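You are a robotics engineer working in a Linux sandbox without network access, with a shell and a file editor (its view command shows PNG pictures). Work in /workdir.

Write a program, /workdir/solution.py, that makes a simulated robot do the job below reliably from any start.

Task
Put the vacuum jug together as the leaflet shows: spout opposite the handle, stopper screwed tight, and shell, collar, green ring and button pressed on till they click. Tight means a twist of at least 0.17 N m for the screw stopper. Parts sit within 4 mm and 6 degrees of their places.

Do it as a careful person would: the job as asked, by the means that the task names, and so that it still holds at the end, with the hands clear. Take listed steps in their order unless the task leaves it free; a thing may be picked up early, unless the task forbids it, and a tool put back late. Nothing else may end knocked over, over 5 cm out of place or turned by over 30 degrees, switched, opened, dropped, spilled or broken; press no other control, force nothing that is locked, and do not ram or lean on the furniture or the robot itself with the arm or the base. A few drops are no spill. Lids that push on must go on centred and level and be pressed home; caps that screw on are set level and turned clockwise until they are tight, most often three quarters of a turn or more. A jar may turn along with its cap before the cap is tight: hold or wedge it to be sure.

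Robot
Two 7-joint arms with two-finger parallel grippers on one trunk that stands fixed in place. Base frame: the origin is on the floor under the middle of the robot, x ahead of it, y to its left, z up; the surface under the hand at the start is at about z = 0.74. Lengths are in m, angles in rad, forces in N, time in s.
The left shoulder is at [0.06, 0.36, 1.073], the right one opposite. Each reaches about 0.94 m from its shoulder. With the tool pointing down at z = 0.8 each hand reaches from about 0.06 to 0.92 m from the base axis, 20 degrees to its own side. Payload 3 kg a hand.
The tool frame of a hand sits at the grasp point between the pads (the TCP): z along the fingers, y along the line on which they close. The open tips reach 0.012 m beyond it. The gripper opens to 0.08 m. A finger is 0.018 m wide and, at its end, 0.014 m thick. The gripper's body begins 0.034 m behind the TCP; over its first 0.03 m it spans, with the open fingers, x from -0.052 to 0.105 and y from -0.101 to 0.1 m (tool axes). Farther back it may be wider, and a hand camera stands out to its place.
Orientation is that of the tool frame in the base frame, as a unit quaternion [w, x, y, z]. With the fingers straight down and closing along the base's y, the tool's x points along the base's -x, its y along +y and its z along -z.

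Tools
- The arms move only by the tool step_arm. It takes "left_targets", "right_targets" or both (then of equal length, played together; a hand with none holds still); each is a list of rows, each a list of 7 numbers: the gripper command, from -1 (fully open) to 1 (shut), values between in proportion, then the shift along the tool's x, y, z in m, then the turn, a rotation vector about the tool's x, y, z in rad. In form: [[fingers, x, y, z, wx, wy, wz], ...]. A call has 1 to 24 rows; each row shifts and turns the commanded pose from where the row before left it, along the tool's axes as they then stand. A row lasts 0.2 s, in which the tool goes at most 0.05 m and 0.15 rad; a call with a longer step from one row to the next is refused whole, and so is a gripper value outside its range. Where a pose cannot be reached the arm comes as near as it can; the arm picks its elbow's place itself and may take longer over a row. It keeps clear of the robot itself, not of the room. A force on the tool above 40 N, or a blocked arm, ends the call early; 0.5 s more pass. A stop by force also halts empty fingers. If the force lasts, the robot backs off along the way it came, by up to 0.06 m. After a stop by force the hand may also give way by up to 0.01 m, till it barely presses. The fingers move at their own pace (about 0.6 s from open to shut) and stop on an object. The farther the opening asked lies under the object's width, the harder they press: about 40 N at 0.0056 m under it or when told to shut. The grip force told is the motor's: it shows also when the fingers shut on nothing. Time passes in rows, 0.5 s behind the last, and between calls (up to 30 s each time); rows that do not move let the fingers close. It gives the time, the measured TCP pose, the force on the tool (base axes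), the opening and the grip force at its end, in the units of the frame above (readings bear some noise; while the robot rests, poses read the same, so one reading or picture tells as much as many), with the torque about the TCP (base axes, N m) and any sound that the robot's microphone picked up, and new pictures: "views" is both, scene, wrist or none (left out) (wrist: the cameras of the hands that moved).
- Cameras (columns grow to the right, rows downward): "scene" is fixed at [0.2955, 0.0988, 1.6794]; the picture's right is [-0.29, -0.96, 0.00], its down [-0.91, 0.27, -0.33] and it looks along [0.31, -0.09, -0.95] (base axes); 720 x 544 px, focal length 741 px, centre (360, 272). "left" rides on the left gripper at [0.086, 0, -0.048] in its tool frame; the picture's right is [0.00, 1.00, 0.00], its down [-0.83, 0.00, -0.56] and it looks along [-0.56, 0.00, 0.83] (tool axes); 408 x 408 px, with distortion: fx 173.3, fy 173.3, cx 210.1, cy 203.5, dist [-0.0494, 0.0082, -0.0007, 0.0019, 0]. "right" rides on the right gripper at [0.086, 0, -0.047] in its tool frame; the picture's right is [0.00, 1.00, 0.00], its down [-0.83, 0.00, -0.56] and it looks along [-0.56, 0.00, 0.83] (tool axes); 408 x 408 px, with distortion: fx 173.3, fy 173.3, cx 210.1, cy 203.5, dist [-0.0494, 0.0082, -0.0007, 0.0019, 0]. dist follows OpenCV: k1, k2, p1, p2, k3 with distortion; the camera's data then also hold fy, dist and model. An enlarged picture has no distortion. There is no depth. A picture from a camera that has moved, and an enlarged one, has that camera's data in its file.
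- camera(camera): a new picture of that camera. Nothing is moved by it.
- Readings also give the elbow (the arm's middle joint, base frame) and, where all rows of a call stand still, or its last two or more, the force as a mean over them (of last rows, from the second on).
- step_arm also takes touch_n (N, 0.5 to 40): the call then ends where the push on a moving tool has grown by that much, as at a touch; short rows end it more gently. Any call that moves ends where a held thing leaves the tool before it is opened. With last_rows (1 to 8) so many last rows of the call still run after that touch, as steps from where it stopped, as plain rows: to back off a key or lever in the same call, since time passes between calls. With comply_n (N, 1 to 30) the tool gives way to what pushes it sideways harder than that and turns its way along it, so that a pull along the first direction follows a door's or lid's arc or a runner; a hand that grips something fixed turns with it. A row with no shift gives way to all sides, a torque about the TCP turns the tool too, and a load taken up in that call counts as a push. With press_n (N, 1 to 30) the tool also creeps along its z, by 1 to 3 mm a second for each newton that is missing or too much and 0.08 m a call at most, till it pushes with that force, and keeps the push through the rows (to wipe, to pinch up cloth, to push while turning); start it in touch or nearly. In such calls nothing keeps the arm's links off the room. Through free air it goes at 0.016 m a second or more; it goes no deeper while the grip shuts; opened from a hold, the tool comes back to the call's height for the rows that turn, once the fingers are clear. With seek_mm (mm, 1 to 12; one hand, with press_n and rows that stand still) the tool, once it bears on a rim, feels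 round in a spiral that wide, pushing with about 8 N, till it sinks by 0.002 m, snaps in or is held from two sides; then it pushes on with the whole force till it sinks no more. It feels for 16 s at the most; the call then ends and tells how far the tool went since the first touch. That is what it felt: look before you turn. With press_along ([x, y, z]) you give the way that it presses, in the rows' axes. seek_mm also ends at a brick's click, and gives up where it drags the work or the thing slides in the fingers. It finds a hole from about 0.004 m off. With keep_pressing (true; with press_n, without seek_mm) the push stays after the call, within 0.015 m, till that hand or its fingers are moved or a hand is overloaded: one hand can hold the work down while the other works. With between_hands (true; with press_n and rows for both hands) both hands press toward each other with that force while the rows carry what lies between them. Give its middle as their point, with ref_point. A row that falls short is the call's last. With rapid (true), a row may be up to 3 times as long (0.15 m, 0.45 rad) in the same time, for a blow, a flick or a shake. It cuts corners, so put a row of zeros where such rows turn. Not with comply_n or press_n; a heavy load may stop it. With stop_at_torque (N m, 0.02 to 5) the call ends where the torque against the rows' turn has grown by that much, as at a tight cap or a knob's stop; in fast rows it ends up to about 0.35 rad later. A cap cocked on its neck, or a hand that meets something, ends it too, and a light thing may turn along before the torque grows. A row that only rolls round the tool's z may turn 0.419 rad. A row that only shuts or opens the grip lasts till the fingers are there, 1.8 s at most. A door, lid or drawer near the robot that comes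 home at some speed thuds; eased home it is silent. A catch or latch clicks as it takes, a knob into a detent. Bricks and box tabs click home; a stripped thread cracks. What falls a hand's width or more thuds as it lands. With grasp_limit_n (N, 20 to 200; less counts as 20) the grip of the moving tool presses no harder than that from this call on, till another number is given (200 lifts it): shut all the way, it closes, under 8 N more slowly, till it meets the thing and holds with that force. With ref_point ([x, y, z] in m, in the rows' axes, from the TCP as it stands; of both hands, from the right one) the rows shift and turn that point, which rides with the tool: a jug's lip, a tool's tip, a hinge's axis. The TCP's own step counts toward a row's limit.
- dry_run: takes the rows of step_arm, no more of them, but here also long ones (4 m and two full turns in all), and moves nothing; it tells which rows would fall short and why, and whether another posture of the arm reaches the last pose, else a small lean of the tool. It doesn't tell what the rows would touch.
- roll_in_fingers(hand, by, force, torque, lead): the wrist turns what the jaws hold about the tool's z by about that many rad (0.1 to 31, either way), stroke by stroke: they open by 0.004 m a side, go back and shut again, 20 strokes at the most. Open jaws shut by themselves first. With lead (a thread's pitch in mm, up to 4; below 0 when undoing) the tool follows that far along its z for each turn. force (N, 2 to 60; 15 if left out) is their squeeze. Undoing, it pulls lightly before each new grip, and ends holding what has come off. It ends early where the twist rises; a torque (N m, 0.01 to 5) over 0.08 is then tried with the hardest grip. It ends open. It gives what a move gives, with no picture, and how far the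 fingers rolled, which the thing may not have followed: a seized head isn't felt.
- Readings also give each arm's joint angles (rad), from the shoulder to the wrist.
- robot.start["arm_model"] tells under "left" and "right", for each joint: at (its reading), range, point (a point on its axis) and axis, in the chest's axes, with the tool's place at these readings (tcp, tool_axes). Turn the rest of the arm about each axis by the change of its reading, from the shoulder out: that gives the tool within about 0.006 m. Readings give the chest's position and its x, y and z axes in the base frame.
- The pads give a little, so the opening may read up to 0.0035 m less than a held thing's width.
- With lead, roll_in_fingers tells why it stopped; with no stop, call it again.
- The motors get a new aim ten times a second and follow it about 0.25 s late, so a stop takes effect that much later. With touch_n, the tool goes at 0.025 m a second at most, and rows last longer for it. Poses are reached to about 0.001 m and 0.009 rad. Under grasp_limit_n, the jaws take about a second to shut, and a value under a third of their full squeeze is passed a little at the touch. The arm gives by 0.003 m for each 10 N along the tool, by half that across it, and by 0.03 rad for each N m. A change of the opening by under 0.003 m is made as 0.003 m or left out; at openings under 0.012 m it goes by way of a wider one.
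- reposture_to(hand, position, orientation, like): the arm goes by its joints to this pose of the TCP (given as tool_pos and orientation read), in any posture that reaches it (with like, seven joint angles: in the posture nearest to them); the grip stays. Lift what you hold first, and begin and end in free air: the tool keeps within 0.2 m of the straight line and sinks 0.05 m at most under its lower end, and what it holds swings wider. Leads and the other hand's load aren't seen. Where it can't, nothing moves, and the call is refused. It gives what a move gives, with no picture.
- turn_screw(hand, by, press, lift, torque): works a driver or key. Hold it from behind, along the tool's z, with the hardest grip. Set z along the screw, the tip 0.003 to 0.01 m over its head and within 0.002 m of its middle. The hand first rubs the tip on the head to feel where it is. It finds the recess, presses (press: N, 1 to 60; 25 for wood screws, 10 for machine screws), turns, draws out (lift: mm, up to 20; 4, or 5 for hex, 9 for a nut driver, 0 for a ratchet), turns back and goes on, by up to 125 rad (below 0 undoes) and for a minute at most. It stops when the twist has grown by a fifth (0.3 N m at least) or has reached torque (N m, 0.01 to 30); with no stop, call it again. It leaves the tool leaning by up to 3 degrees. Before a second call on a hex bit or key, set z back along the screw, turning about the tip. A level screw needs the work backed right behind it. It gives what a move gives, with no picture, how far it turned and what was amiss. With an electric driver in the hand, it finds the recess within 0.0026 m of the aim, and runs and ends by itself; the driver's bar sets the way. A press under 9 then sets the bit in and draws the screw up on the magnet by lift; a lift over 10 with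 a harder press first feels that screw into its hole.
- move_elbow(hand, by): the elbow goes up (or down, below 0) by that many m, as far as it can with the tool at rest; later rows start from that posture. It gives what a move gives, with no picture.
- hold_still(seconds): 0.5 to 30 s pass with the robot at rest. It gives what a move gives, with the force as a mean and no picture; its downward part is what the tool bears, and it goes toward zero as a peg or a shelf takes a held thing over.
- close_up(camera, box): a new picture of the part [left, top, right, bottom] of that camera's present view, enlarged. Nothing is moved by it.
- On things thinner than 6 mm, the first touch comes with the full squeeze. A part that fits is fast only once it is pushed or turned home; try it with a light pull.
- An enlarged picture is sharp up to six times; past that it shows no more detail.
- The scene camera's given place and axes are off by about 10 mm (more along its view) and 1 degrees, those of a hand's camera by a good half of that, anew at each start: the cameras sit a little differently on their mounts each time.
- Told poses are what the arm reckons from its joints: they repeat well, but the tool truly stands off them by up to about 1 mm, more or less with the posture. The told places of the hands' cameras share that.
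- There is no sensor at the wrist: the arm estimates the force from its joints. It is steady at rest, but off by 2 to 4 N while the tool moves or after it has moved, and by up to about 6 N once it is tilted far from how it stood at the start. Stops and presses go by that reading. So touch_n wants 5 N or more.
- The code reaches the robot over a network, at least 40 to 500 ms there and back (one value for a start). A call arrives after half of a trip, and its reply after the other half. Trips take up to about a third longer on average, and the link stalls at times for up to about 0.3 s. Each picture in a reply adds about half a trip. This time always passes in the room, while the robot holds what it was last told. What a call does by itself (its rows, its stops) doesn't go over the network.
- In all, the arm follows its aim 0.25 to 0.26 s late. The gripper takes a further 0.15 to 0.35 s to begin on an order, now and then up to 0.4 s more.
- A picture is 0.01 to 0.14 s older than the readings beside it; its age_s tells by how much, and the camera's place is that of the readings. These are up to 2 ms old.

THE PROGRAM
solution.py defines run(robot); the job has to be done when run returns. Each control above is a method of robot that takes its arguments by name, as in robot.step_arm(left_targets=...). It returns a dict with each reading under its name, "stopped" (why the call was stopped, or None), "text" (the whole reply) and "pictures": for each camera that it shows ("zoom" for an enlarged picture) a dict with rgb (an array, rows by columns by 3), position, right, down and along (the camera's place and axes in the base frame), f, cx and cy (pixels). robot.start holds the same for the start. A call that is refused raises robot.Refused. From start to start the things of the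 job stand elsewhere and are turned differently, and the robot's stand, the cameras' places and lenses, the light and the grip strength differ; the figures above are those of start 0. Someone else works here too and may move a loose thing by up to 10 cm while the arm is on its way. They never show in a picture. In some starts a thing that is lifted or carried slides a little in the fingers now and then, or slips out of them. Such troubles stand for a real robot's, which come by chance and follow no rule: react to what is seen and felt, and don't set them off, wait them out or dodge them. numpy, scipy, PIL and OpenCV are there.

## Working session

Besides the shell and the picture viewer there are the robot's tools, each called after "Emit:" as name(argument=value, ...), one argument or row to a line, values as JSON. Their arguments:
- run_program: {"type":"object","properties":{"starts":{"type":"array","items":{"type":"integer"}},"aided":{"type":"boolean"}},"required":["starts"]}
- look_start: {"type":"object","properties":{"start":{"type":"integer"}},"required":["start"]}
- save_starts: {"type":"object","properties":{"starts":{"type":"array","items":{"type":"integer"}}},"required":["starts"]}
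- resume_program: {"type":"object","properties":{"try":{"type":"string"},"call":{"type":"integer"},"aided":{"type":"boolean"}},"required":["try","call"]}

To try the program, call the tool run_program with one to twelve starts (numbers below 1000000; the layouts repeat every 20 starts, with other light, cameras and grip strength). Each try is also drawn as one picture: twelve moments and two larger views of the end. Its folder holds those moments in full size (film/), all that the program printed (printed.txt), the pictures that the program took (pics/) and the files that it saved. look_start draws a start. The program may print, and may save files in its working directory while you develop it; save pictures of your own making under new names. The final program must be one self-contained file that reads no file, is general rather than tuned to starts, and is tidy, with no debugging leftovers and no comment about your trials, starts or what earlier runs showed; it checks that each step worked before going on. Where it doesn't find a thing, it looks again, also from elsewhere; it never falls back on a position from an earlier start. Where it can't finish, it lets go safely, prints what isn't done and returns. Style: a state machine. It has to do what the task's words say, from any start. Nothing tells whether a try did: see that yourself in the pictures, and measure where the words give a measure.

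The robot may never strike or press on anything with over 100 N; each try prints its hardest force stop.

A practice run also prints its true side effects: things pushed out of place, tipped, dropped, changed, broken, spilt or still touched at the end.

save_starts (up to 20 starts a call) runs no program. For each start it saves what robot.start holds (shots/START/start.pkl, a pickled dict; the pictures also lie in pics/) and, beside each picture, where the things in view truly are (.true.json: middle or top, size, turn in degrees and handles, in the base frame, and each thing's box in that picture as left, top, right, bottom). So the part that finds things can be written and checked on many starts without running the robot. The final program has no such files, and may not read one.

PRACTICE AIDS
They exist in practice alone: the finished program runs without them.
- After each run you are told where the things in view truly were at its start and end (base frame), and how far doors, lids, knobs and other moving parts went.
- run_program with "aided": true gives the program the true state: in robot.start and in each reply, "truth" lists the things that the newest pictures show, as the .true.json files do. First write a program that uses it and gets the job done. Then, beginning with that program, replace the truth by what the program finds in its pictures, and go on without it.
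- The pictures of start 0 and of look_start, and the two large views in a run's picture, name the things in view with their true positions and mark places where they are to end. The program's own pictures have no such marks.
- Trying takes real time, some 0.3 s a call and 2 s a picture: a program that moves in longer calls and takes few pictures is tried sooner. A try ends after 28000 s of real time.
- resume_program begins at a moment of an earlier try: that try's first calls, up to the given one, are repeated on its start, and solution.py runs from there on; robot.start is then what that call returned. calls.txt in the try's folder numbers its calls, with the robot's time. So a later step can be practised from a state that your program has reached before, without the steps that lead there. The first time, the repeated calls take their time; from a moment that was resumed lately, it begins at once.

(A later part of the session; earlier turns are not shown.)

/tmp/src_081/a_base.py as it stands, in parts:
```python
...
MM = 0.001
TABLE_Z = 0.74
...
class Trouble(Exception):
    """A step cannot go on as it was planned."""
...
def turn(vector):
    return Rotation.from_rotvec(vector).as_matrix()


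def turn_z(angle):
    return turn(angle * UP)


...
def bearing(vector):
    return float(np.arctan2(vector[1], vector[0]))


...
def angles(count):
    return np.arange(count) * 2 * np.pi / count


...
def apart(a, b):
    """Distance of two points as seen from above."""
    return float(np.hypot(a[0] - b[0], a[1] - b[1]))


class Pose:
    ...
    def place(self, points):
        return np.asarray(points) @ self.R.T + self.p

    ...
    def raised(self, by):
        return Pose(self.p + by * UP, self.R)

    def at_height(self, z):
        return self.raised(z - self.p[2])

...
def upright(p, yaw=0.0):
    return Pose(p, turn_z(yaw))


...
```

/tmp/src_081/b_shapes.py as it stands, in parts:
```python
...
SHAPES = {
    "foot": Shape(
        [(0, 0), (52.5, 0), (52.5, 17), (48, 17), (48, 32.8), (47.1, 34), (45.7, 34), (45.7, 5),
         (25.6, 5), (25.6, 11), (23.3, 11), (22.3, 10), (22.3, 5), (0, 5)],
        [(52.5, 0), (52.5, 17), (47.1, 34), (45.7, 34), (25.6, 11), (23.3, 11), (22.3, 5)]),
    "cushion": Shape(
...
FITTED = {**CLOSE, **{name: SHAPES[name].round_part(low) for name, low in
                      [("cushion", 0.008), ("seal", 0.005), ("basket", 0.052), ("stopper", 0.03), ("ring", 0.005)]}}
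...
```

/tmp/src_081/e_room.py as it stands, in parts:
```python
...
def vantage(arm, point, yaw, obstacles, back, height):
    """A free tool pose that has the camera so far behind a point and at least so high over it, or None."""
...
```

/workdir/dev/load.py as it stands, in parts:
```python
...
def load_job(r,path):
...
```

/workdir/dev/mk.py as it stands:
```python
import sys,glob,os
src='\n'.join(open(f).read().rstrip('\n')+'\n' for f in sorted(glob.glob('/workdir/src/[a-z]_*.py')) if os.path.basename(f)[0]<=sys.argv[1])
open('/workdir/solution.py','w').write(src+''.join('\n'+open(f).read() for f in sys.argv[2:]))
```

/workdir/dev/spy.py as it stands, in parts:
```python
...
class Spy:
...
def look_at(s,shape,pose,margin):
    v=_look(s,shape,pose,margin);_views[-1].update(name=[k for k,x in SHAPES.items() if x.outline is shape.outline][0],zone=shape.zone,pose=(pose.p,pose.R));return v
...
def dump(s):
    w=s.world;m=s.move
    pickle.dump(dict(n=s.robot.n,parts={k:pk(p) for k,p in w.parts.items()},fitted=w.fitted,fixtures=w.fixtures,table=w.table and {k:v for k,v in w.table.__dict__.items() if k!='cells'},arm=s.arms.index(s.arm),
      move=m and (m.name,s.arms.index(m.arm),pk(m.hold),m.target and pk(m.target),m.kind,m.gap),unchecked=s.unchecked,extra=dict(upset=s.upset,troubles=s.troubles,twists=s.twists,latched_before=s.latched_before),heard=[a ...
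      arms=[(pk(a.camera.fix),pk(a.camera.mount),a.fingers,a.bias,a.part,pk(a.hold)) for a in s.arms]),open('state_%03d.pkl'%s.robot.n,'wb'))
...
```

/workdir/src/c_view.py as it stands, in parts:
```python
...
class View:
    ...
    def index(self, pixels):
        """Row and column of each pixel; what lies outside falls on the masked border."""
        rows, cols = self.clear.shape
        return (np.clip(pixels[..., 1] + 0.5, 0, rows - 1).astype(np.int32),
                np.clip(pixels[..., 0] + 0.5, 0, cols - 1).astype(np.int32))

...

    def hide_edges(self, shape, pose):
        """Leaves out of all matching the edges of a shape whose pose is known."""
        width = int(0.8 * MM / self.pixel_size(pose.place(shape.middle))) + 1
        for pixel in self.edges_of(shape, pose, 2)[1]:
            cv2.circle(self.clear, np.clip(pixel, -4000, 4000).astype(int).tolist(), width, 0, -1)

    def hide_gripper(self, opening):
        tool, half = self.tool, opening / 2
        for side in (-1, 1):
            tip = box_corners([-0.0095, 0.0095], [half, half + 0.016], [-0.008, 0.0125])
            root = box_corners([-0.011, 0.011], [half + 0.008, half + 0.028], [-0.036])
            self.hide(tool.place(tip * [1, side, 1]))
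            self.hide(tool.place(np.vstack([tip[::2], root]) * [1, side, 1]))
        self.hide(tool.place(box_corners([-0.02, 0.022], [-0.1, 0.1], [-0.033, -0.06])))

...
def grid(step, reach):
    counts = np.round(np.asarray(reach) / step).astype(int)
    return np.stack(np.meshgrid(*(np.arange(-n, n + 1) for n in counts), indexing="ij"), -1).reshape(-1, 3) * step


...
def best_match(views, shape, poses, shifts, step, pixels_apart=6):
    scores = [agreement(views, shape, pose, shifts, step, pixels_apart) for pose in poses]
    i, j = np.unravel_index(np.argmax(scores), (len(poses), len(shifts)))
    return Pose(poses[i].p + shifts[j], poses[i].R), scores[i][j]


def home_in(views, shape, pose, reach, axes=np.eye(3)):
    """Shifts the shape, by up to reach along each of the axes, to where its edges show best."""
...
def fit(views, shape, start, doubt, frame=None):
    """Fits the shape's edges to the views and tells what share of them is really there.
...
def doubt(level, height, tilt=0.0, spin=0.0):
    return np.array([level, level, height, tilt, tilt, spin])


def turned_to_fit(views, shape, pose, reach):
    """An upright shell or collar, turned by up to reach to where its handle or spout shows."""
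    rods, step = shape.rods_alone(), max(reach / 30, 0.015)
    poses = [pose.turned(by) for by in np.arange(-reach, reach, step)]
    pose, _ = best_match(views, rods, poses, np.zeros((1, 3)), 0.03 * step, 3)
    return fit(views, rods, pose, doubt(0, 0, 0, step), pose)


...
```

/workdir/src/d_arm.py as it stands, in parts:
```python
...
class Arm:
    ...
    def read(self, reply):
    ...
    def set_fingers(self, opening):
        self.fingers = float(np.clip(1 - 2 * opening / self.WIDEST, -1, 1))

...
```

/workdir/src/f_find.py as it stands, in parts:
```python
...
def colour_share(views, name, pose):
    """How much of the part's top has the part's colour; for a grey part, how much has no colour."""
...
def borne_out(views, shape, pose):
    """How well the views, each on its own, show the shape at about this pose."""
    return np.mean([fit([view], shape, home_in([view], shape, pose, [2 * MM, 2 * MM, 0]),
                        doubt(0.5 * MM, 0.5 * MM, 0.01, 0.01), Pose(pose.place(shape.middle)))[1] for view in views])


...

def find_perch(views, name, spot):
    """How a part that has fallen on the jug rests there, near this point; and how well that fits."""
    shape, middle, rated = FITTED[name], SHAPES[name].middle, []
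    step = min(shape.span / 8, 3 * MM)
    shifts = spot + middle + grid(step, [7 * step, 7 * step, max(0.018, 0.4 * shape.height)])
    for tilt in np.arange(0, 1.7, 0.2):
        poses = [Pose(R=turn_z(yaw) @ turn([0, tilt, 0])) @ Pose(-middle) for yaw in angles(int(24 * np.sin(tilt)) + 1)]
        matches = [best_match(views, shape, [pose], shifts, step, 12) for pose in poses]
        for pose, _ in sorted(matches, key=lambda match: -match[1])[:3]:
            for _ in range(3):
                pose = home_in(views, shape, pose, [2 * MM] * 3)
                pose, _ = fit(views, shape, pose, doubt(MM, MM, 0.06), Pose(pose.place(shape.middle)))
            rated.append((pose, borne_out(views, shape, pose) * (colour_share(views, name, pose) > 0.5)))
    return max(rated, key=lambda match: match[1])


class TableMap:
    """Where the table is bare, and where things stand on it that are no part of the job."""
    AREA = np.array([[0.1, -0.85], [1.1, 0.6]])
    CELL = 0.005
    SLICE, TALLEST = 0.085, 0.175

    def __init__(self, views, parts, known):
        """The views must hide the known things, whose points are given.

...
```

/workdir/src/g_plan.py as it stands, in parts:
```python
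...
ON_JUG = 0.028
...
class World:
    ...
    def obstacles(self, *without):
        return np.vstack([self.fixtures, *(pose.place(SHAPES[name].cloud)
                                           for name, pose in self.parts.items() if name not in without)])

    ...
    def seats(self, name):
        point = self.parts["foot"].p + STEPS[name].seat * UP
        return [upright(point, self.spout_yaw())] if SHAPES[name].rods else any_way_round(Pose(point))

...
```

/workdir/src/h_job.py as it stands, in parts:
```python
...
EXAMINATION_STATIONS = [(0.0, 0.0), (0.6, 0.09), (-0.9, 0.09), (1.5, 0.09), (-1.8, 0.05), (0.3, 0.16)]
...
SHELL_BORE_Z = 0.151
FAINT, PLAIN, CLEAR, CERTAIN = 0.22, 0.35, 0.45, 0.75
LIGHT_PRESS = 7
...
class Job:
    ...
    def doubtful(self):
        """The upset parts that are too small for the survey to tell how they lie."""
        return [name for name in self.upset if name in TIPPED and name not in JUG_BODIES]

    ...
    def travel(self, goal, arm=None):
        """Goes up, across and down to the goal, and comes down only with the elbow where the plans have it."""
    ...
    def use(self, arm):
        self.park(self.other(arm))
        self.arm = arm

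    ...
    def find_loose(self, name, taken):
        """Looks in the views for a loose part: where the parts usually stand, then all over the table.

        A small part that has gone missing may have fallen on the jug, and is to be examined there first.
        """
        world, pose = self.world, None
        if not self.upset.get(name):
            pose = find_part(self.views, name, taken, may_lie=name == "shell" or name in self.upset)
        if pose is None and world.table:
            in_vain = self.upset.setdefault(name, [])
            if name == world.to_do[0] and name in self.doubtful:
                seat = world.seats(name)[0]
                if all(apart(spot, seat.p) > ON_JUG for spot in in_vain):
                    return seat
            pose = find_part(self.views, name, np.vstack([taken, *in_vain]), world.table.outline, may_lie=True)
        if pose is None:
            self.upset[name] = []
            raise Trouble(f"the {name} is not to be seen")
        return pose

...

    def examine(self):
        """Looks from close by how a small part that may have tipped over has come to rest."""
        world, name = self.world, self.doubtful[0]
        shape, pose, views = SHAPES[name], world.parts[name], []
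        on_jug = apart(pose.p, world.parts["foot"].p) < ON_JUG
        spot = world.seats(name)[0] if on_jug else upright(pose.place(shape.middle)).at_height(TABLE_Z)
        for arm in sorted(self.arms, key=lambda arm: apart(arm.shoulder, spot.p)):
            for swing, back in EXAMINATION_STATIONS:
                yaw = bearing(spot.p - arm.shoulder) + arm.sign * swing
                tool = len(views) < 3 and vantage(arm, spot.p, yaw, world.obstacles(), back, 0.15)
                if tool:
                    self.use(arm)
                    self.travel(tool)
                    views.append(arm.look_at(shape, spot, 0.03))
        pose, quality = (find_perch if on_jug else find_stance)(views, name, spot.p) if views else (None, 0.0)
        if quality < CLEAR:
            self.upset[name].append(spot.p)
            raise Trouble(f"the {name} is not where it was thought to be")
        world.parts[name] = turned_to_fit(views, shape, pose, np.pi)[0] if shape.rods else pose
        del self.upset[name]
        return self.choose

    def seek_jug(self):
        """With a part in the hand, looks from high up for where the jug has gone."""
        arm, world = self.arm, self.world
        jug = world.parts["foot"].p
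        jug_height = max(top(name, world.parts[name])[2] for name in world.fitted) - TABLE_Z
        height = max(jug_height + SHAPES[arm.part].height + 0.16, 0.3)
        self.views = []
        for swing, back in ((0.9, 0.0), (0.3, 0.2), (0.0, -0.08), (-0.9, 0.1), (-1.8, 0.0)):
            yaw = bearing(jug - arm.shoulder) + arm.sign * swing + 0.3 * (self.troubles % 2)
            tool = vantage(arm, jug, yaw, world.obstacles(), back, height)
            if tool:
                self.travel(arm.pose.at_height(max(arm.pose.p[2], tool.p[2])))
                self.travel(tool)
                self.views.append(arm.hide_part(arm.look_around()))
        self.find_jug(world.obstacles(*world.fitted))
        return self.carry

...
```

View /workdir/v/p.png

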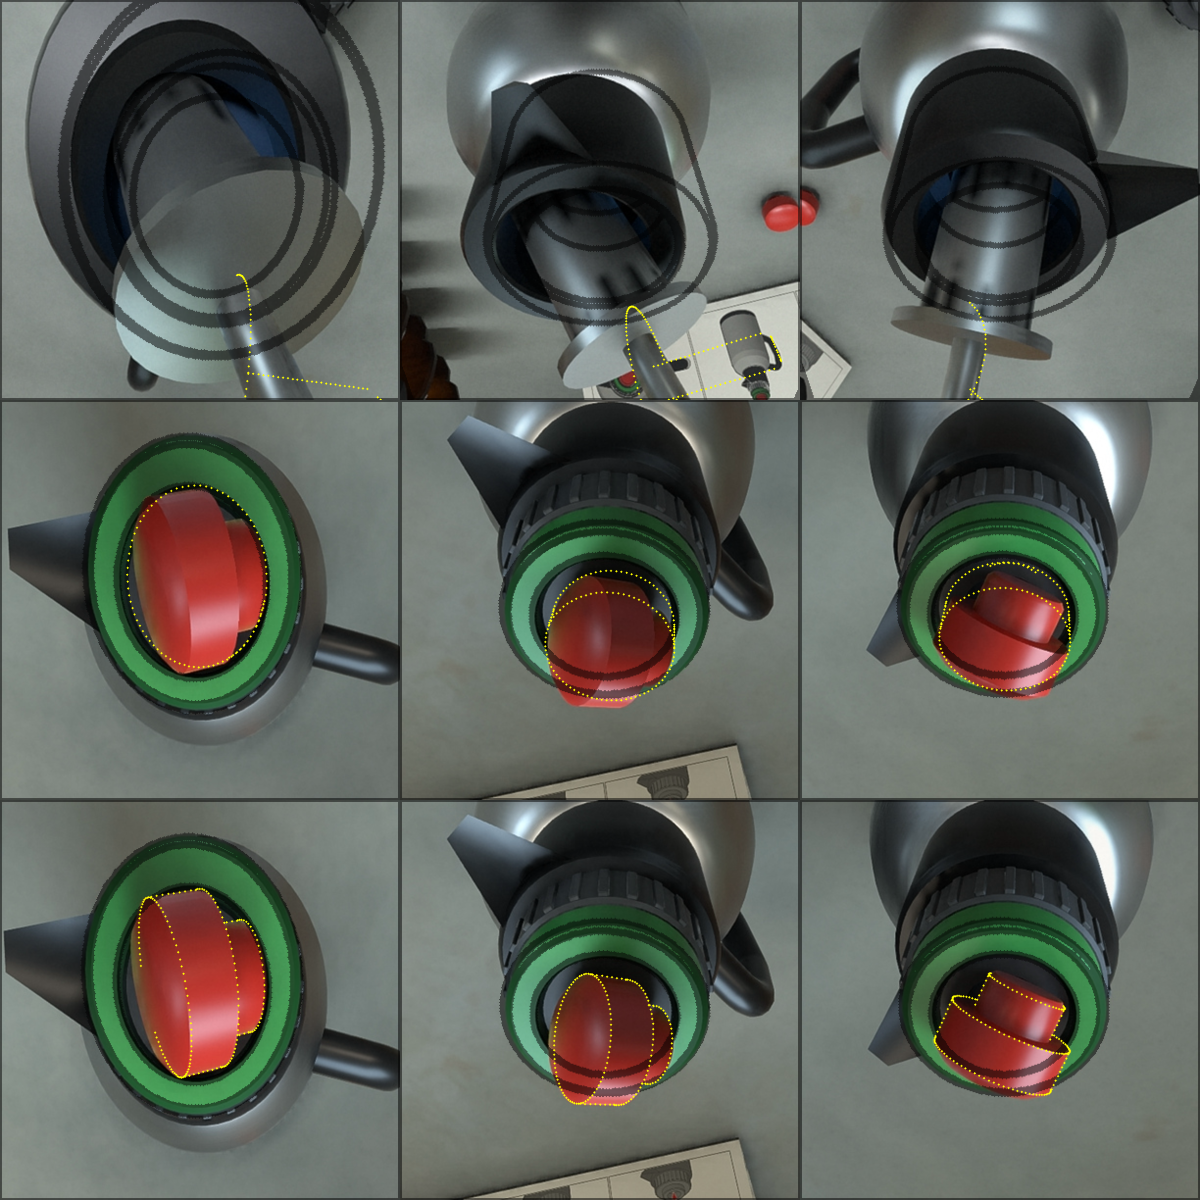

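```bash
cd /workdir && python3 - <<'E'
import re
p='/workdir/src/c_view.py';s=open(p).read()
a=s.index('    def hide_edges');b=s.index('    def hide_gripper');s=s[:a]+s[b:]
open(p,'w').write(s)
p='/workdir/dev/t47.py';s=open(p).read()
s=re.sub(r"o=S.STEPS\[n\].onto;\[.*?for v in vs\];","",s)
open(p,'w').write(s)
p='src/f_find.py';s=open(p).read()
a=s.index('def find_perch(');b=s.index('class TableMap')
s=s[:a]+'''def find_perch(views, name, spot):
    """How a part that has fallen on the jug rests there, near this point; and how well that fits."""
    shape, middle, rated = FITTED[name], SHAPES[name].middle, []
    step = min(SHAPES[name].span / 10, 3 * MM)
    shifts = spot + middle + grid(step, [7 * step, 7 * step, max(0.018, 0.4 * shape.height)])
    for tilt in np.arange(0, 1.7, 0.15):
        poses = [Pose(R=turn_z(yaw) @ turn([0, tilt, 0])) @ Pose(-middle) for yaw in angles(int(30 * np.sin(tilt)) + 1)]
        matches = [best_match(views, shape, [pose], shifts, step, 12) for pose in poses]
        for pose, _ in sorted(matches, key=lambda match: -match[1])[:3]:
            for _ in range(3):
                pose = home_in(views, shape, pose, [2 * MM] * 3)
                pose, _ = fit(views, shape, pose, doubt(MM, MM, 0.06), Pose(pose.place(shape.middle)))
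            rated.append((pose, borne_out(views, shape, pose) * (colour_share(views, name, pose) > 0.5)))
    return max(rated, key=lambda match: match[1])


'''+s[b:]
open(p,'w').write(s)
E
python3 dev/t47.py; cat dev/load.py dev/x42.py; grep -n "^inspect\|^survey\|^choose" runs/092_start313/log.txt | sed -n 14,26p; ls runs/092_start313 runs/092_start305 | tr '\n' ' '
```

```text
cushion tilt 0.20 q 0.83 [-1.4  6.9  4.1] [ 0.5475 -0.1422  0.7569] 7s
collar tilt 0.00 q 0.82 [ 0.8 -0.7  0.4] [ 0.548  -0.145   0.9339] 13s
basket tilt 0.46 q 0.36 [-10.8  14.8  24.2] [ 0.5489 -0.138   0.9443] 13s
cushion tilt 0.29 q 0.86 [-2.2  8.   6.4] [0.4883 0.0939 0.7591] 7s
stopper tilt 0.42 q 0.89 [12.  -4.8 25.8] [0.4888 0.0713 0.9839] 12s
button tilt 1.20 q 0.76 [ 5.1 11.2 15.9] [0.3998 0.1211 0.9928] 8s
button tilt 1.21 q 0.78 [ 5.1 11.2 15.7] [0.3997 0.121  0.9926] 7s
button tilt 1.20 q 0.77 [ 5.1 11.  15.7] [0.3997 0.1209 0.9925] 7s
button tilt 1.21 q 0.78 [ 5.1 11.2 15.6] [0.3997 0.121  0.9925] 7s
button tilt 1.20 q 0.78 [ 5.1 10.9 15.6] [0.3998 0.1208 0.9926] 7s
button tilt 0.18 q 0.45 [-1.6  4.4  0.9] [0.398  0.1219 0.9846] 7s

# ---------------------------------------------------------------- dev loader
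def load_job(r,path):
    d=pickle.load(open(path,'rb'));P=lambda x:Pose(*x)
    st=r.start
    if not st.get('pictures') or set(st['pictures'])<{'left','right'} or 'left' not in st['pictures'] or 'right' not in st['pictures']:
        pics={k:r.camera(camera=k)['pictures'][k] for k in('left','right')}
        o=r.hold_still(seconds=.5);o['pictures']=pics;r.start=o
    j=Job(r);w=j.world
    w.parts={k:P(p) for k,p in d['parts'].items()};w.fitted=d['fitted'];w.fixtures=d['fixtures']
    w.table=TableMap.__new__(TableMap);w.table.__dict__.update(d['table']);w.table.cells=cells(TableMap.AREA,TableMap.CELL)
    for a,(fix,mount,f,bias,part,hold) in zip(j.arms,d['arms']):
        a.camera.fix,a.camera.mount,a.camera.calibrated,a.fingers,a.bias,a.part,a.hold=P(fix),P(mount),True,f,bias,part,P(hold);a.read(r.start);a.width=STEPS[part].width if part else 0.
    j.arm=j.arms[d['arm']];m=d['move']
    j.move=m and Move({True:FIT,False:ASIDE}.get(m[4],m[4]),m[0],j.arms[m[1]],P(m[2]),m[3] and P(m[3]),m[5]);j.unchecked=d['unchecked']
    for k,v in d.get('extra',{}).items(): setattr(j,k,v)
    for a,h in zip(j.arms,d.get('heard',[])): a.heard=h
    return j

def run(robot):
    import glob
    r=Spy(robot)
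    f=[f for f in sorted(glob.glob('/workdir/runs/088_start318/state_*.pkl')) if pickle.load(open(f,'rb'))['fitted'][-1]=='shell'][0]
    j=load_job(r,f)
    j.troubles=2;j.jug_lost=True;j.upset={'seal':[]};j.move=None;j.unchecked=None
    for a in j.arms: a.set_fingers(a.opening);a.bias=np.zeros(3);a.read(r.start)
    j.arm=min(j.arms,key=lambda a:apart(a.pose.p,j.world.parts['foot'].p))
    try: j.run()
    finally: pickle.dump(_joints,open('joints.pkl','wb'));pickle.dump(_views,open('views.pkl','wb'))
128:inspect c321 t521
131:choose c329 t528
149:inspect c356 t563
152:choose c364 t569
164:inspect c387 t601
168:survey c392 t608
172:choose c417 t646
177:survey c428 t680
180:choose c447 t709
183:choose c456 t732
203:inspect c493 t777
207:choose c499 t781
218:inspect c521 t812
runs/092_start305: calls.txt film film.png joints.pkl log.txt pics printed.txt solution.py state_067.pkl state_079.pkl state_1011.pkl state_1019.pkl state_1047.pkl state_1113.pkl state_1168.pkl state_1175.pkl state_119.pkl state_1202.pkl state_1253.pkl state_1259.pkl state_151.pkl state_158.pkl state_169.pkl state_192.pkl state_224.pkl state_237.pkl state_265.pkl state_287.pkl state_303.pkl state_339.pkl state_350.pkl state_376.pkl state_390.pkl state_404.pkl state_418.pkl state_445.pkl state_458.pkl state_474.pkl state_486.pkl state_528.pkl state_563.pkl state_571.pkl state_583.pkl state_602.pkl state_676.pkl state_689.pkl state_730.pkl state_739.pkl state_773.pkl state_792.pkl state_799.pkl state_811.pkl state_836.pkl state_848.pkl state_886.pkl state_943.pkl state_949.pkl state_976.pkl state_984.pkl views.pkl  runs/092_start313: calls.txt film film.png joints.pkl log.txt pics printed.txt solution.py state_066.pkl state_092.pkl state_103.pkl state_124.pkl state_137.pkl state_171.pkl state_180.pkl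 state_192.pkl state_206.pkl state_219.pkl state_238.pkl state_256.pkl state_273.pkl state_329.pkl state_340.pkl state_364.pkl state_376.pkl state_417.pkl state_447.pkl state_456.pkl state_468.pkl state_499.pkl state_511.pkl state_551.pkl state_588.pkl state_617.pkl state_642.pkl state_679.pkl state_699.pkl state_730.pkl state_758.pkl state_784.pkl state_806.pkl state_842.pkl state_863.pkl state_884.pkl views.pkl 
```

```bash
cd /workdir && python3 - <<'E'
p='src/h_job.py';s=open(p).read()
a=s.index('    def examine(');b=s.index('    def seek_jug(')
s=s[:a]+'''    def examine(self):
        """Looks from close by how a small part that may have tipped over has come to rest."""
        world, name = self.world, self.doubtful[0]
        shape, pose, views = SHAPES[name], world.parts[name], []
        on_jug = apart(pose.p, world.parts["foot"].p) < ON_JUG
        spot = upright(pose.place(shape.middle)).at_height(TABLE_Z)
        if on_jug:
            spot = world.seats(name)[0].raised(max(0.015, 0.4 * shape.height))
        for arm in sorted(self.arms, key=lambda arm: apart(arm.shoulder, spot.p)):
            for swing, back in EXAMINATION_STATIONS:
                yaw = bearing(spot.p - arm.shoulder) + arm.sign * swing + 0.3 * (self.troubles % 2)
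                height = 0.15 + 0.6 * shape.height * on_jug
                tool = len(views) < 3 and vantage(arm, spot.p, yaw, world.obstacles(), back, height)
                if tool:
                    self.use(arm)
                    self.travel(tool)
                    views.append(arm.look_at(shape, spot, 0.03))
        pose, quality = (find_perch if on_jug else find_stance)(views, name, spot.p) if views else (None, 0.0)
        if quality < (CONVINCING if on_jug else CLEAR):
            self.upset[name].append(spot.p)
            raise Trouble(f"the {name} is not where it was thought to be")
        world.parts[name] = turned_to_fit(views, shape, pose, np.pi)[0] if shape.rods else pose
        del self.upset[name]
        return self.choose

'''+s[b:]
s=s.replace("FAINT, PLAIN, CLEAR, CERTAIN = 0.22, 0.35, 0.45, 0.75","FAINT, PLAIN, CLEAR, CONVINCING, CERTAIN = 0.22, 0.35, 0.45, 0.55, 0.75")
s=s.replace("for spot in in_vain):","for spot in in_vain[-2:]):")
open(p,'w').write(s)
E
cat > dev/x44.py <<'E'

MOST_TIME=9000
def run(robot):
    import glob
    r=Spy(robot)
    f,name=('/workdir/runs/092_start313/state_551.pkl','basket') if robot.start['t']<1200 else ('/workdir/runs/092_start305/state_886.pkl','button')
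    j=load_job(r,f)
    j.troubles=2;j.jug_lost=False;j.upset={name:[]};j.move=None;j.unchecked=None
    for a in j.arms: a.set_fingers(a.opening);a.bias=np.zeros(3);a.read(r.start)
    j.arm=min(j.arms,key=lambda a:apart(a.pose.p,j.world.parts['foot'].p))
    try: j.run()
    finally: pickle.dump(_joints,open('joints.pkl','wb'));pickle.dump(_views,open('views.pkl','wb'))
E
python3 dev/mk.py h dev/spy.py dev/load.py dev/x44.py; sed -n 549,553p runs/092_start313/calls.txt | cut -c1-150; sed -n 885,888p runs/092_start305/calls.txt | cut -c1-150
```

```text
549 853.0 s camera
550 855.3 s step_arm
551 855.4 s camera
552 870.7 s step_arm
553 870.8 s close_up
885 1578.0 s step_arm
886 1578.3 s camera
887 1588.5 s step_arm
888 1588.8 s close_up
```

Emit:
resume_program(
  try="092_start313",
  call=551,
)

```text
start 313: the program ran to its end; ended at 1279 s after 280 calls; force stops 0; side effects: none; picture: runs/093_start313/film.png
truly, at the start (base frame, m): jug foot middle [0.541, -0.098, 0.757], turned -11.0 degrees; liner cushion middle [0.589, -0.223, 0.748], turned -177.0 degrees; mirrored flask liner middle [0.664, 0.144, 0.822], turned -57.0 degrees; neck seal middle [0.537, 0.08, 0.747], turned -172.0 degrees; tea leaf basket middle [0.456, -0.281, 0.781], turned 107.0 degrees; steel jug shell middle [0.437, 0.277, 0.781], turned 26.0 degrees; spout collar middle [0.386, 0.022, 0.763], turned 177.0 degrees; screw stopper middle [0.426, -0.127, 0.762], turned 59.0 degrees; marker ring middle [0.653, -0.123, 0.745], turned -76.0 degrees; pouring button middle [0.732, -0.02, 0.751], turned -122.0 degrees; oval serving board middle [0.668, -0.46, 0.832], turned -90.0 degrees; oval serving board middle [0.726, -0.46, 0.832], turned -90.0 degrees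; oval serving board middle [0.784, -0.46, 0.832], turned -90.0 degrees; board holder middle [0.754, -0.46, 0.777], turned -90.0 degrees; oval serving board middle [0.842, -0.46, 0.832], turned -90.0 degrees
truly, at the end (base frame, m): jug foot middle [0.547, -0.145, 0.757], turned -33.0 degrees; tea leaf basket middle [0.547, -0.146, 0.924], turned 105.0 degrees; steel jug shell middle [0.571, -0.152, 0.84], turned 163.0 degrees; spout collar middle [0.538, -0.142, 0.934], turned 162.0 degrees; screw stopper middle [0.548, -0.145, 0.96], turned 76.0 degrees; marker ring middle [0.548, -0.145, 0.98], turned 164.0 degrees; pouring button middle [0.547, -0.145, 0.985], turned -81.0 degrees; oval serving board middle [0.668, -0.46, 0.832], turned -90.0 degrees
examine: the basket is not where it was thought to be
The jug is put together.
```

Emit:
resume_program(
  try="092_start305",
  call=886,
)

```text
start 305: the program ran to its end; ended at 2366 s after 389 calls; force stops 0; side effects: none; picture: runs/094_start305/film.png
truly, at the start (base frame, m): jug foot middle [0.491, 0.087, 0.757], turned 1.0 degrees; liner cushion middle [0.622, 0.073, 0.748], turned 16.0 degrees; mirrored flask liner middle [0.518, 0.235, 0.822], turned 73.0 degrees; neck seal middle [0.365, 0.09, 0.747], turned -3.0 degrees; tea leaf basket middle [0.39, -0.106, 0.781], turned -142.0 degrees; steel jug shell middle [0.352, 0.226, 0.781], turned 108.0 degrees; spout collar middle [0.547, -0.042, 0.763], turned -179.0 degrees; screw stopper middle [0.449, -0.221, 0.762], turned 120.0 degrees; marker ring middle [0.301, -0.122, 0.745], turned -171.0 degrees; pouring button middle [0.381, 0.026, 0.751], turned 70.0 degrees; oval serving board middle [0.568, -0.46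, 0.832], turned -90.0 degrees; oval serving board middle [0.626, -0.46, 0.832], turned -90.0 degrees; oval serving board middle [0.684, -0.46, 0.832], turned -90.0 degrees; oval serving board middle [0.742, -0.46, 0.832], turned -90.0 degrees; board holder middle [0.654, -0.46, 0.777], turned -90.0 degrees; jug leaflet middle [0.82, 0.029, 0.873], turned -75.0 degrees
truly, at the end (base frame, m): jug foot middle [0.399, 0.12, 0.757], turned -43.0 degrees; steel jug shell middle [0.417, 0.137, 0.84], turned -137.0 degrees; spout collar middle [0.391, 0.114, 0.934], turned -137.0 degrees; screw stopper middle [0.399, 0.12, 0.96], turned 135.0 degrees; marker ring middle [0.399, 0.12, 0.98], turned 142.0 degrees; pouring button middle [0.399, 0.122, 0.992], turned 144.0 degrees; oval serving board middle [0.568, -0.46, 0.832], turned -90.0 degrees; oval serving board middle [0.626, -0.46, 0.832], turned -90.0 degrees
examine: the button is not where it was thought to be
locate: the button is not to be seen
examine: the button is not where it was thought to be
locate: the button is not to be seen
examine: the button is not where it was thought to be
locate: the button is not to be seen
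examine: the button is not where it was thought to be
locate: the button is not to be seen
examine: the button is not where it was thought to be
examine: the button is not where it was thought to be
locate: the button is not to be seen
pick: the fingers have missed the button
examine: the button is not where it was thought to be
Not done: the button is not fitted.
```

```bash
cd /workdir && grep -E "perch|stance|!!|^approach|measure b|descend" runs/093_start313/log.txt | cut -c1-200 | head -14; echo; grep -E "perch|stance|!!|^approach|measure butt|descend|#" runs/094_start305/log.txt | cut -c1-200 | head -50
```

```text
   stance basket tilt 0.00 q 0.27 [319.  401.5 781.5] yaw 0 v10
!! examine: the basket is not where it was thought to be
   perch basket tilt 0.53 q 0.90 [ -6.3 -14.4  16.2] n3 v21 7s
approach c66 t972 basket right fits gap 30 lean 0.00
   measure basket [0.1 0.3 0.8] z193.2 tilt 0.526 q 0.78 0.78 0.73 0.72 0.88 v23
   descend 33.9 short -0.4 F2.6
   descend 75.4 short 0.6 F0.8
   measure basket [-0.1 -0.5 -3.2] z142.8 tilt 0.002 q 0.59 0.60 0.71 0.59 0.96 v35
approach c105 t1031 stopper right fits gap 12 lean 0.00
   descend 34.4 short 0.2 F1.5
   descend 26.3 short 2.3 F5.5
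approach c197 t1168 ring right fits gap 30 lean 0.00
   descend 34.8 short -0.1 F-0.2
   descend 11.3 short 1.8 F7.5

   perch button tilt 0.19 q 0.49 [  2.7   4.1 -14.5] n3 v10 6s
!! examine: the button is not where it was thought to be
!! locate: the button is not to be seen
   perch button tilt 0.16 q 0.49 [ -1.3   4.3 -13.3] n3 v29 6s
!! examine: the button is not where it was thought to be
!! locate: the button is not to be seen
   perch button tilt 0.06 q 0.47 [  0.8   2.7 -13.2] n3 v48 7s
!! examine: the button is not where it was thought to be
!! locate: the button is not to be seen
   perch button tilt 0.18 q 0.50 [  2.    4.4 -14.4] n3 v67 6s
!! examine: the button is not where it was thought to be
!! locate: the button is not to be seen
   perch button tilt 0.18 q 0.50 [  2.6   4.2 -14.3] n3 v86 7s
!! examine: the button is not where it was thought to be
!! examine: the button is not where it was thought to be
!! locate: the button is not to be seen
   perch button tilt 1.21 q 0.79 [ 5.1 11.2  0.6] n3 v113 6s
approach c336 t2254 button left aside[ 0.48 -0.05] gap 21 lean 0.59
   measure button [0.1 0.3 0. ] z248.6 tilt 1.208 q 0.76 0.75 0.66 0.76 0.78 v115
   descend 34.8 short -0.1 F0.2
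!! pick: the fingers have missed the button
   perch button tilt 0.19 q 0.49 [  2.2   4.4 -14.7] n3 v126 6s
!! examine: the button is not where it was thought to be
!! Not done: the button is not fitted.
```

```bash
cd /workdir && python3 dev/mk.py h && wc -l solution.py && awk 'length>120' solution.py | wc -l && grep -n -i -E "open\(|pickle|truth|say\(|debug|trial" solution.py; python3 -m pyflakes solution.py 2>/dev/null; cp solution.py /tmp/final_095.py; rm -rf /tmp/src_095; cp -r src /tmp/src_095
```

```text
2208 solution.py
0
```

Emit:
run_program(
  starts=[400,401,402,403,404,405,406,407],
)

```text
start 400: the program ran to its end; ended at 810 s after 538 calls; force stops 0; side effects: none; picture: runs/095_start400/film.png
truly, at the start (base frame, m): jug foot middle [0.626, 0.016, 0.757], turned -93.0 degrees; liner cushion middle [0.533, -0.083, 0.748], turned -13.0 degrees; mirrored flask liner middle [0.714, 0.221, 0.822], turned -39.0 degrees; neck seal middle [0.466, 0.048, 0.747], turned 33.0 degrees; tea leaf basket middle [0.677, -0.076, 0.781], turned 84.0 degrees; steel jug shell middle [0.553, 0.23, 0.781], turned -96.0 degrees; spout collar middle [0.57, -0.178, 0.763], turned -103.0 degrees; screw stopper middle [0.376, 0.086, 0.762], turned 160.0 degrees; marker ring middle [0.474, -0.192, 0.745], turned 4.0 degrees; pouring button middle [0.619, -0.075, 0.751], turned 175.0 degrees; oval serving board middle [0.668, -0.51, 0.832], turned -90.0 degrees; jug leaflet middle [0.847, -0.083, 0.873], turned -94.0 degrees
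truly, at the end (base frame, m): jug foot middle [0.626, 0.017, 0.757], turned -115.0 degrees; liner cushion middle [0.626, 0.017, 0.753], turned 66.0 degrees; mirrored flask liner middle [0.627, 0.017, 0.843], turned -81.0 degrees; neck seal middle [0.628, 0.016, 0.926], turned 12.0 degrees; tea leaf basket middle [0.627, 0.016, 0.924], turned 83.0 degrees; steel jug shell middle [0.633, 0.04, 0.84], turned -106.0 degrees; spout collar middle [0.624, 0.007, 0.934], turned -105.0 degrees; screw stopper middle [0.626, 0.017, 0.96], turned 158.0 degrees; marker ring middle [0.626, 0.017, 0.98], turned 23.0 degrees; pouring button middle [0.626, 0.017, 0.984], turned -45.0 degrees; oval serving board middle [0.668, -0.51, 0.832], turned -90.0 degrees
The jug is put together.

start 401: the program ran to its end; ended at 1147 s after 715 calls; force stops 0; side effects: none; picture: runs/095_start401/film.png
truly, at the start (base frame, m): jug foot middle [0.324, -0.055, 0.757], turned 61.0 degrees; liner cushion middle [0.53, 0.083, 0.748], turned 151.0 degrees; mirrored flask liner middle [0.599, 0.24, 0.822], turned -16.0 degrees; neck seal middle [0.575, -0.079, 0.747], turned 168.0 degrees; tea leaf basket middle [0.416, -0.197, 0.781], turned 159.0 degrees; steel jug shell middle [0.371, 0.162, 0.781], turned 72.0 degrees; spout collar middle [0.472, -0.087, 0.763], turned -145.0 degrees; screw stopper middle [0.304, -0.266, 0.762], turned 76.0 degrees; marker ring middle [0.452, 0.013, 0.745], turned 79.0 degrees; pouring button middle [0.569, -0.283, 0.751], turned 155.0 degrees; oval serving board middle [0.568, -0.51, 0.832], turned -90.0 degrees; jug leaflet middle [0.794, -0.012, 0.873], turned -89.0 degrees; oval serving board middle [0.626, -0.51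, 0.832], turned -90.0 degrees; oval serving board middle [0.684, -0.51, 0.832], turned -90.0 degrees; board holder middle [0.654, -0.51, 0.777], turned -90.0 degrees
truly, at the end (base frame, m): jug foot middle [0.324, -0.055, 0.757], turned 39.0 degrees; mirrored flask liner middle [0.324, -0.056, 0.843], turned -78.0 degrees; neck seal middle [0.323, -0.056, 0.926], turned 168.0 degrees; tea leaf basket middle [0.324, -0.056, 0.924], turned 164.0 degrees; steel jug shell middle [0.32, -0.031, 0.84], turned -80.0 degrees; spout collar middle [0.326, -0.065, 0.934], turned -81.0 degrees; screw stopper middle [0.324, -0.055, 0.96], turned 54.0 degrees; marker ring middle [0.324, -0.055, 0.98], turned -162.0 degrees; pouring button middle [0.324, -0.055, 0.984], turned -65.0 degrees; oval serving board middle [0.568, -0.51, 0.832], turned -90.0 degrees; oval serving board middle [0.626, -0.51, 0.832], turned -90.0 degrees; oval serving board middle [0.684, -0.51, 0.832], turned -90.0 degrees
aim: the cushion has left the fingers
set_aside: the shell has left the fingers
aim: the basket has left the fingers
The jug is put together.

start 402: the program ran to its end; ended at 786 s after 544 calls; force stops 0; side effects: none; picture: runs/095_start402/film.png
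truly, at the start (base frame, m): jug foot middle [0.514, 0.07, 0.757], turned -94.0 degrees; liner cushion middle [0.59, 0.192, 0.748], turned -89.0 degrees; mirrored flask liner middle [0.639, 0.284, 0.822], turned 173.0 degrees; neck seal middle [0.649, 0.009, 0.747], turned 31.0 degrees; tea leaf basket middle [0.63, -0.142, 0.781], turned -138.0 degrees; steel jug shell middle [0.335, 0.266, 0.781], turned -28.0 degrees; spout collar middle [0.516, -0.076, 0.763], turned 125.0 degrees; screw stopper middle [0.378, 0.038, 0.762], turned -166.0 degrees; marker ring middle [0.426, -0.2, 0.745], turned 109.0 degrees; pouring button middle [0.603, -0.064, 0.751], turned -112.0 degrees; oval serving board middle [0.618, -0.46, 0.832], turned -90.0 degrees; oval serving board middle [0.676, -0.46, 0.832], turned -90.0 degrees; oval serving board middle [0.734, -0.46, 0.832], turned -90.0 degrees; oval serving board middle [0.792, -0.46, 0.832], turned -90.0 degrees; board holder middle [0.704, -0.46, 0.777], turned -90.0 degrees; jug leaflet middle [0.826, -0.054, 0.873], turned -96.0 degrees
truly, at the end (base frame, m): jug foot middle [0.513, 0.071, 0.757], turned -131.0 degrees; liner cushion middle [0.513, 0.071, 0.753], turned 114.0 degrees; mirrored flask liner middle [0.512, 0.07, 0.843], turned 116.0 degrees; neck seal middle [0.512, 0.071, 0.926], turned -62.0 degrees; tea leaf basket middle [0.513, 0.07, 0.924], turned -154.0 degrees; steel jug shell middle [0.534, 0.083, 0.84], turned -152.0 degrees; spout collar middle [0.504, 0.067, 0.934], turned -152.0 degrees; screw stopper middle [0.513, 0.071, 0.96], turned 117.0 degrees; marker ring middle [0.513, 0.071, 0.98], turned 129.0 degrees; pouring button middle [0.512, 0.071, 0.985], turned -53.0 degrees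; oval serving board middle [0.618, -0.46, 0.832], turned -90.0 degrees
The jug is put together.

start 403: the program ran to its end; ended at 773 s after 524 calls; force stops 0; side effects: none; picture: runs/095_start403/film.png
truly, at the start (base frame, m): jug foot middle [0.455, 0.156, 0.757], turned -115.0 degrees; liner cushion middle [0.491, 0.006, 0.748], turned -145.0 degrees; mirrored flask liner middle [0.592, 0.299, 0.822], turned -88.0 degrees; neck seal middle [0.611, -0.066, 0.747], turned -136.0 degrees; tea leaf basket middle [0.434, -0.219, 0.781], turned 3.0 degrees; steel jug shell middle [0.361, 0.377, 0.781], turned -129.0 degrees; spout collar middle [0.271, -0.076, 0.763], turned -78.0 degrees; screw stopper middle [0.374, 0.005, 0.762], turned 119.0 degrees; marker ring middle [0.378, -0.08, 0.745], turned -55.0 degrees; pouring button middle [0.273, 0.114, 0.751], turned 122.0 degrees; oval serving board middle [0.684, -0.41, 0.832], turned -90.0 degrees; oval serving board middle [0.626, -0.41, 0.832], turned -90.0 degrees; oval serving board middle [0.742, -0.41, 0.832], turned -90.0 degrees; oval serving board middle [0.568, -0.41, 0.832], turned -90.0 degrees; board holder middle [0.654, -0.41, 0.777], turned -90.0 degrees; jug leaflet middle [0.813, 0.021, 0.873], turned -89.0 degrees
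truly, at the end (base frame, m): jug foot middle [0.454, 0.156, 0.757], turned -158.0 degrees; liner cushion middle [0.455, 0.156, 0.753], turned 172.0 degrees; mirrored flask liner middle [0.454, 0.157, 0.843], turned -152.0 degrees; neck seal middle [0.453, 0.157, 0.926], turned -165.0 degrees; tea leaf basket middle [0.454, 0.157, 0.924], turned 0.0 degrees; steel jug shell middle [0.473, 0.172, 0.84], turned -140.0 degrees; spout collar middle [0.446, 0.15, 0.934], turned -142.0 degrees; screw stopper middle [0.454, 0.156, 0.96], turned 115.0 degrees; marker ring middle [0.454, 0.156, 0.98], turned -55.0 degrees; pouring button middle [0.454, 0.156, 0.984], turned 122.0 degrees; oval serving board middle [0.568, -0.41, 0.832], turned -90.0 degrees
The jug is put together.

start 404: the program ran to its end; ended at 1154 s after 774 calls; force stops 0; side effects: none; picture: runs/095_start404/film.png
truly, at the start (base frame, m): jug foot middle [0.581, -0.014, 0.757], turned 45.0 degrees; liner cushion middle [0.51, -0.142, 0.748], turned 13.0 degrees; mirrored flask liner middle [0.658, 0.277, 0.822], turned -121.0 degrees; neck seal middle [0.443, 0.005, 0.747], turned 134.0 degrees; tea leaf basket middle [0.382, -0.075, 0.781], turned -144.0 degrees; steel jug shell middle [0.434, 0.242, 0.781], turned 161.0 degrees; spout collar middle [0.451, 0.11, 0.763], turned 100.0 degrees; screw stopper middle [0.386, -0.154, 0.762], turned -144.0 degrees; marker ring middle [0.501, -0.233, 0.745], turned 21.0 degrees; pouring button middle [0.301, -0.121, 0.751], turned -99.0 degrees; oval serving board middle [0.618, -0.46, 0.832], turned -90.0 degrees; oval serving board middle [0.676, -0.46, 0.832], turned -90.0 degrees; oval serving board middle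 [0.734, -0.46, 0.832], turned -90.0 degrees; oval serving board middle [0.792, -0.46, 0.832], turned -90.0 degrees; board holder middle [0.704, -0.46, 0.777], turned -90.0 degrees; jug leaflet middle [0.866, 0.031, 0.873], turned -81.0 degrees
truly, at the end (base frame, m): jug foot middle [0.579, -0.013, 0.757], turned 22.0 degrees; steel jug shell middle [0.596, 0.004, 0.84], turned -136.0 degrees; spout collar middle [0.571, -0.02, 0.934], turned -136.0 degrees; screw stopper middle [0.579, -0.013, 0.96], turned -166.0 degrees; marker ring middle [0.579, -0.013, 0.98], turned 62.0 degrees; pouring button middle [0.579, -0.013, 0.985], turned 119.0 degrees; oval serving board middle [0.618, -0.46, 0.832], turned -90.0 degrees
approach: the collar is no longer where it was
pick: the collar has left the fingers
aim: the button has left the fingers
hand_over: the button has left the fingers
The jug is put together.

start 405: the program ran to its end; ended at 921 s after 582 calls; force stops 0; side effects: none; picture: runs/095_start405/film.png
truly, at the start (base frame, m): jug foot middle [0.491, 0.087, 0.757], turned 1.0 degrees; liner cushion middle [0.622, 0.073, 0.748], turned 16.0 degrees; mirrored flask liner middle [0.518, 0.235, 0.822], turned 73.0 degrees; neck seal middle [0.365, 0.09, 0.747], turned -3.0 degrees; tea leaf basket middle [0.39, -0.106, 0.781], turned -142.0 degrees; steel jug shell middle [0.352, 0.226, 0.781], turned 108.0 degrees; spout collar middle [0.547, -0.042, 0.763], turned -179.0 degrees; screw stopper middle [0.449, -0.221, 0.762], turned 120.0 degrees; marker ring middle [0.301, -0.122, 0.745], turned -171.0 degrees; pouring button middle [0.381, 0.026, 0.751], turned 70.0 degrees; jug leaflet middle [0.82, 0.029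, 0.873], turned -75.0 degrees; oval serving board middle [0.626, -0.46, 0.832], turned -90.0 degrees; oval serving board middle [0.568, -0.46, 0.832], turned -90.0 degrees; oval serving board middle [0.684, -0.46, 0.832], turned -90.0 degrees; oval serving board middle [0.742, -0.46, 0.832], turned -90.0 degrees; board holder middle [0.654, -0.46, 0.777], turned -90.0 degrees
truly, at the end (base frame, m): jug foot middle [0.492, 0.084, 0.757], turned -22.0 degrees; liner cushion middle [0.492, 0.083, 0.753], turned -85.0 degrees; mirrored flask liner middle [0.493, 0.083, 0.843], turned 33.0 degrees; neck seal middle [0.492, 0.082, 0.926], turned -43.0 degrees; tea leaf basket middle [0.492, 0.083, 0.924], turned -148.0 degrees; steel jug shell middle [0.503, 0.106, 0.84], turned -116.0 degrees; spout collar middle [0.488, 0.075, 0.934], turned -115.0 degrees; screw stopper middle [0.492, 0.084, 0.96], turned 118.0 degrees; marker ring middle [0.492, 0.084, 0.98], turned -171.0 degrees; pouring button middle [0.492, 0.084, 0.985], turned -9.0 degrees; oval serving board middle [0.568, -0.46, 0.832], turned -90.0 degrees; oval serving board middle [0.626, -0.46, 0.832], turned -90.0 degrees
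insert: the shell does not go in
insert: the shell does not go in
insert: the shell does not go in
The jug is put together.

start 406: the program ran to its end; ended at 767 s after 500 calls; force stops 0; side effects: none; picture: runs/095_start406/film.png
truly, at the start (base frame, m): jug foot middle [0.61, 0.05, 0.757], turned -64.0 degrees; liner cushion middle [0.751, -0.043, 0.748], turned -40.0 degrees; mirrored flask liner middle [0.652, 0.24, 0.822], turned 75.0 degrees; neck seal middle [0.429, 0.039, 0.747], turned -102.0 degrees; tea leaf basket middle [0.598, -0.243, 0.781], turned -118.0 degrees; steel jug shell middle [0.486, 0.23, 0.781], turned 161.0 degrees; spout collar middle [0.422, -0.082, 0.763], turned -68.0 degrees; screw stopper middle [0.516, -0.223, 0.762], turned -95.0 degrees; marker ring middle [0.716, -0.126, 0.745], turned 154.0 degrees; pouring button middle [0.626, -0.182, 0.751], turned -119.0 degrees; oval serving board middle [0.718, -0.46, 0.832], turned -90.0 degrees; oval serving board middle [0.776, -0.46, 0.832], turned -90.0 degrees; oval serving board middle [0.834, -0.46, 0.832], turned -90.0 degrees; board holder middle [0.804, -0.46, 0.777], turned -90.0 degrees; oval serving board middle [0.892, -0.46, 0.832], turned -90.0 degrees; jug leaflet middle [0.909, -0.035, 0.873], turned -91.0 degrees
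truly, at the end (base frame, m): jug foot middle [0.61, 0.051, 0.757], turned -85.0 degrees; liner cushion middle [0.611, 0.051, 0.753], turned -21.0 degrees; mirrored flask liner middle [0.61, 0.051, 0.843], turned 34.0 degrees; neck seal middle [0.611, 0.051, 0.926], turned -105.0 degrees; tea leaf basket middle [0.61, 0.052, 0.924], turned -75.0 degrees; steel jug shell middle [0.616, 0.075, 0.84], turned -105.0 degrees; spout collar middle [0.607, 0.042, 0.934], turned -105.0 degrees; screw stopper middle [0.61, 0.051, 0.96], turned -97.0 degrees; marker ring middle [0.61, 0.051, 0.98], turned 174.0 degrees; pouring button middle [0.61, 0.051, 0.985], turned -78.0 degrees
The jug is put together.

start 407: the program ran to its end; ended at 701 s after 477 calls; force stops 0; side effects: none; picture: runs/095_start407/film.png
truly, at the start (base frame, m): jug foot middle [0.544, -0.08, 0.757], turned -92.0 degrees; liner cushion middle [0.665, -0.046, 0.748], turned 47.0 degrees; mirrored flask liner middle [0.697, 0.121, 0.822], turned 76.0 degrees; neck seal middle [0.634, -0.286, 0.747], turned 93.0 degrees; tea leaf basket middle [0.728, -0.159, 0.781], turned 58.0 degrees; steel jug shell middle [0.487, 0.096, 0.781], turned -174.0 degrees; spout collar middle [0.415, -0.068, 0.763], turned -164.0 degrees; screw stopper middle [0.427, -0.263, 0.762], turned -179.0 degrees; marker ring middle [0.526, -0.419, 0.745], turned -52.0 degrees; pouring button middle [0.346, -0.233, 0.751], turned 55.0 degrees; oval serving board middle [0.668, -0.61, 0.832], turned -90.0 degrees; oval serving board middle [0.726, -0.61, 0.832], turned -90.0 degrees; oval serving board middle [0.784, -0.61, 0.832], turned -90.0 degrees; board holder middle [0.754, -0.61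, 0.777], turned -90.0 degrees; oval serving board middle [0.842, -0.61, 0.832], turned -90.0 degrees
truly, at the end (base frame, m): jug foot middle [0.543, -0.081, 0.757], turned -114.0 degrees; liner cushion middle [0.544, -0.081, 0.753], turned 85.0 degrees; mirrored flask liner middle [0.543, -0.08, 0.843], turned 33.0 degrees; neck seal middle [0.542, -0.081, 0.926], turned 89.0 degrees; tea leaf basket middle [0.542, -0.08, 0.924], turned 55.0 degrees; steel jug shell middle [0.564, -0.067, 0.84], turned -148.0 degrees; spout collar middle [0.535, -0.086, 0.934], turned -148.0 degrees; screw stopper middle [0.543, -0.081, 0.96], turned 179.0 degrees; marker ring middle [0.543, -0.081, 0.98], turned -12.0 degrees; pouring button middle [0.543, -0.081, 0.984], turned 75.0 degrees; oval serving board middle [0.668, -0.61, 0.832], turned -90.0 degrees
The jug is put together.
```

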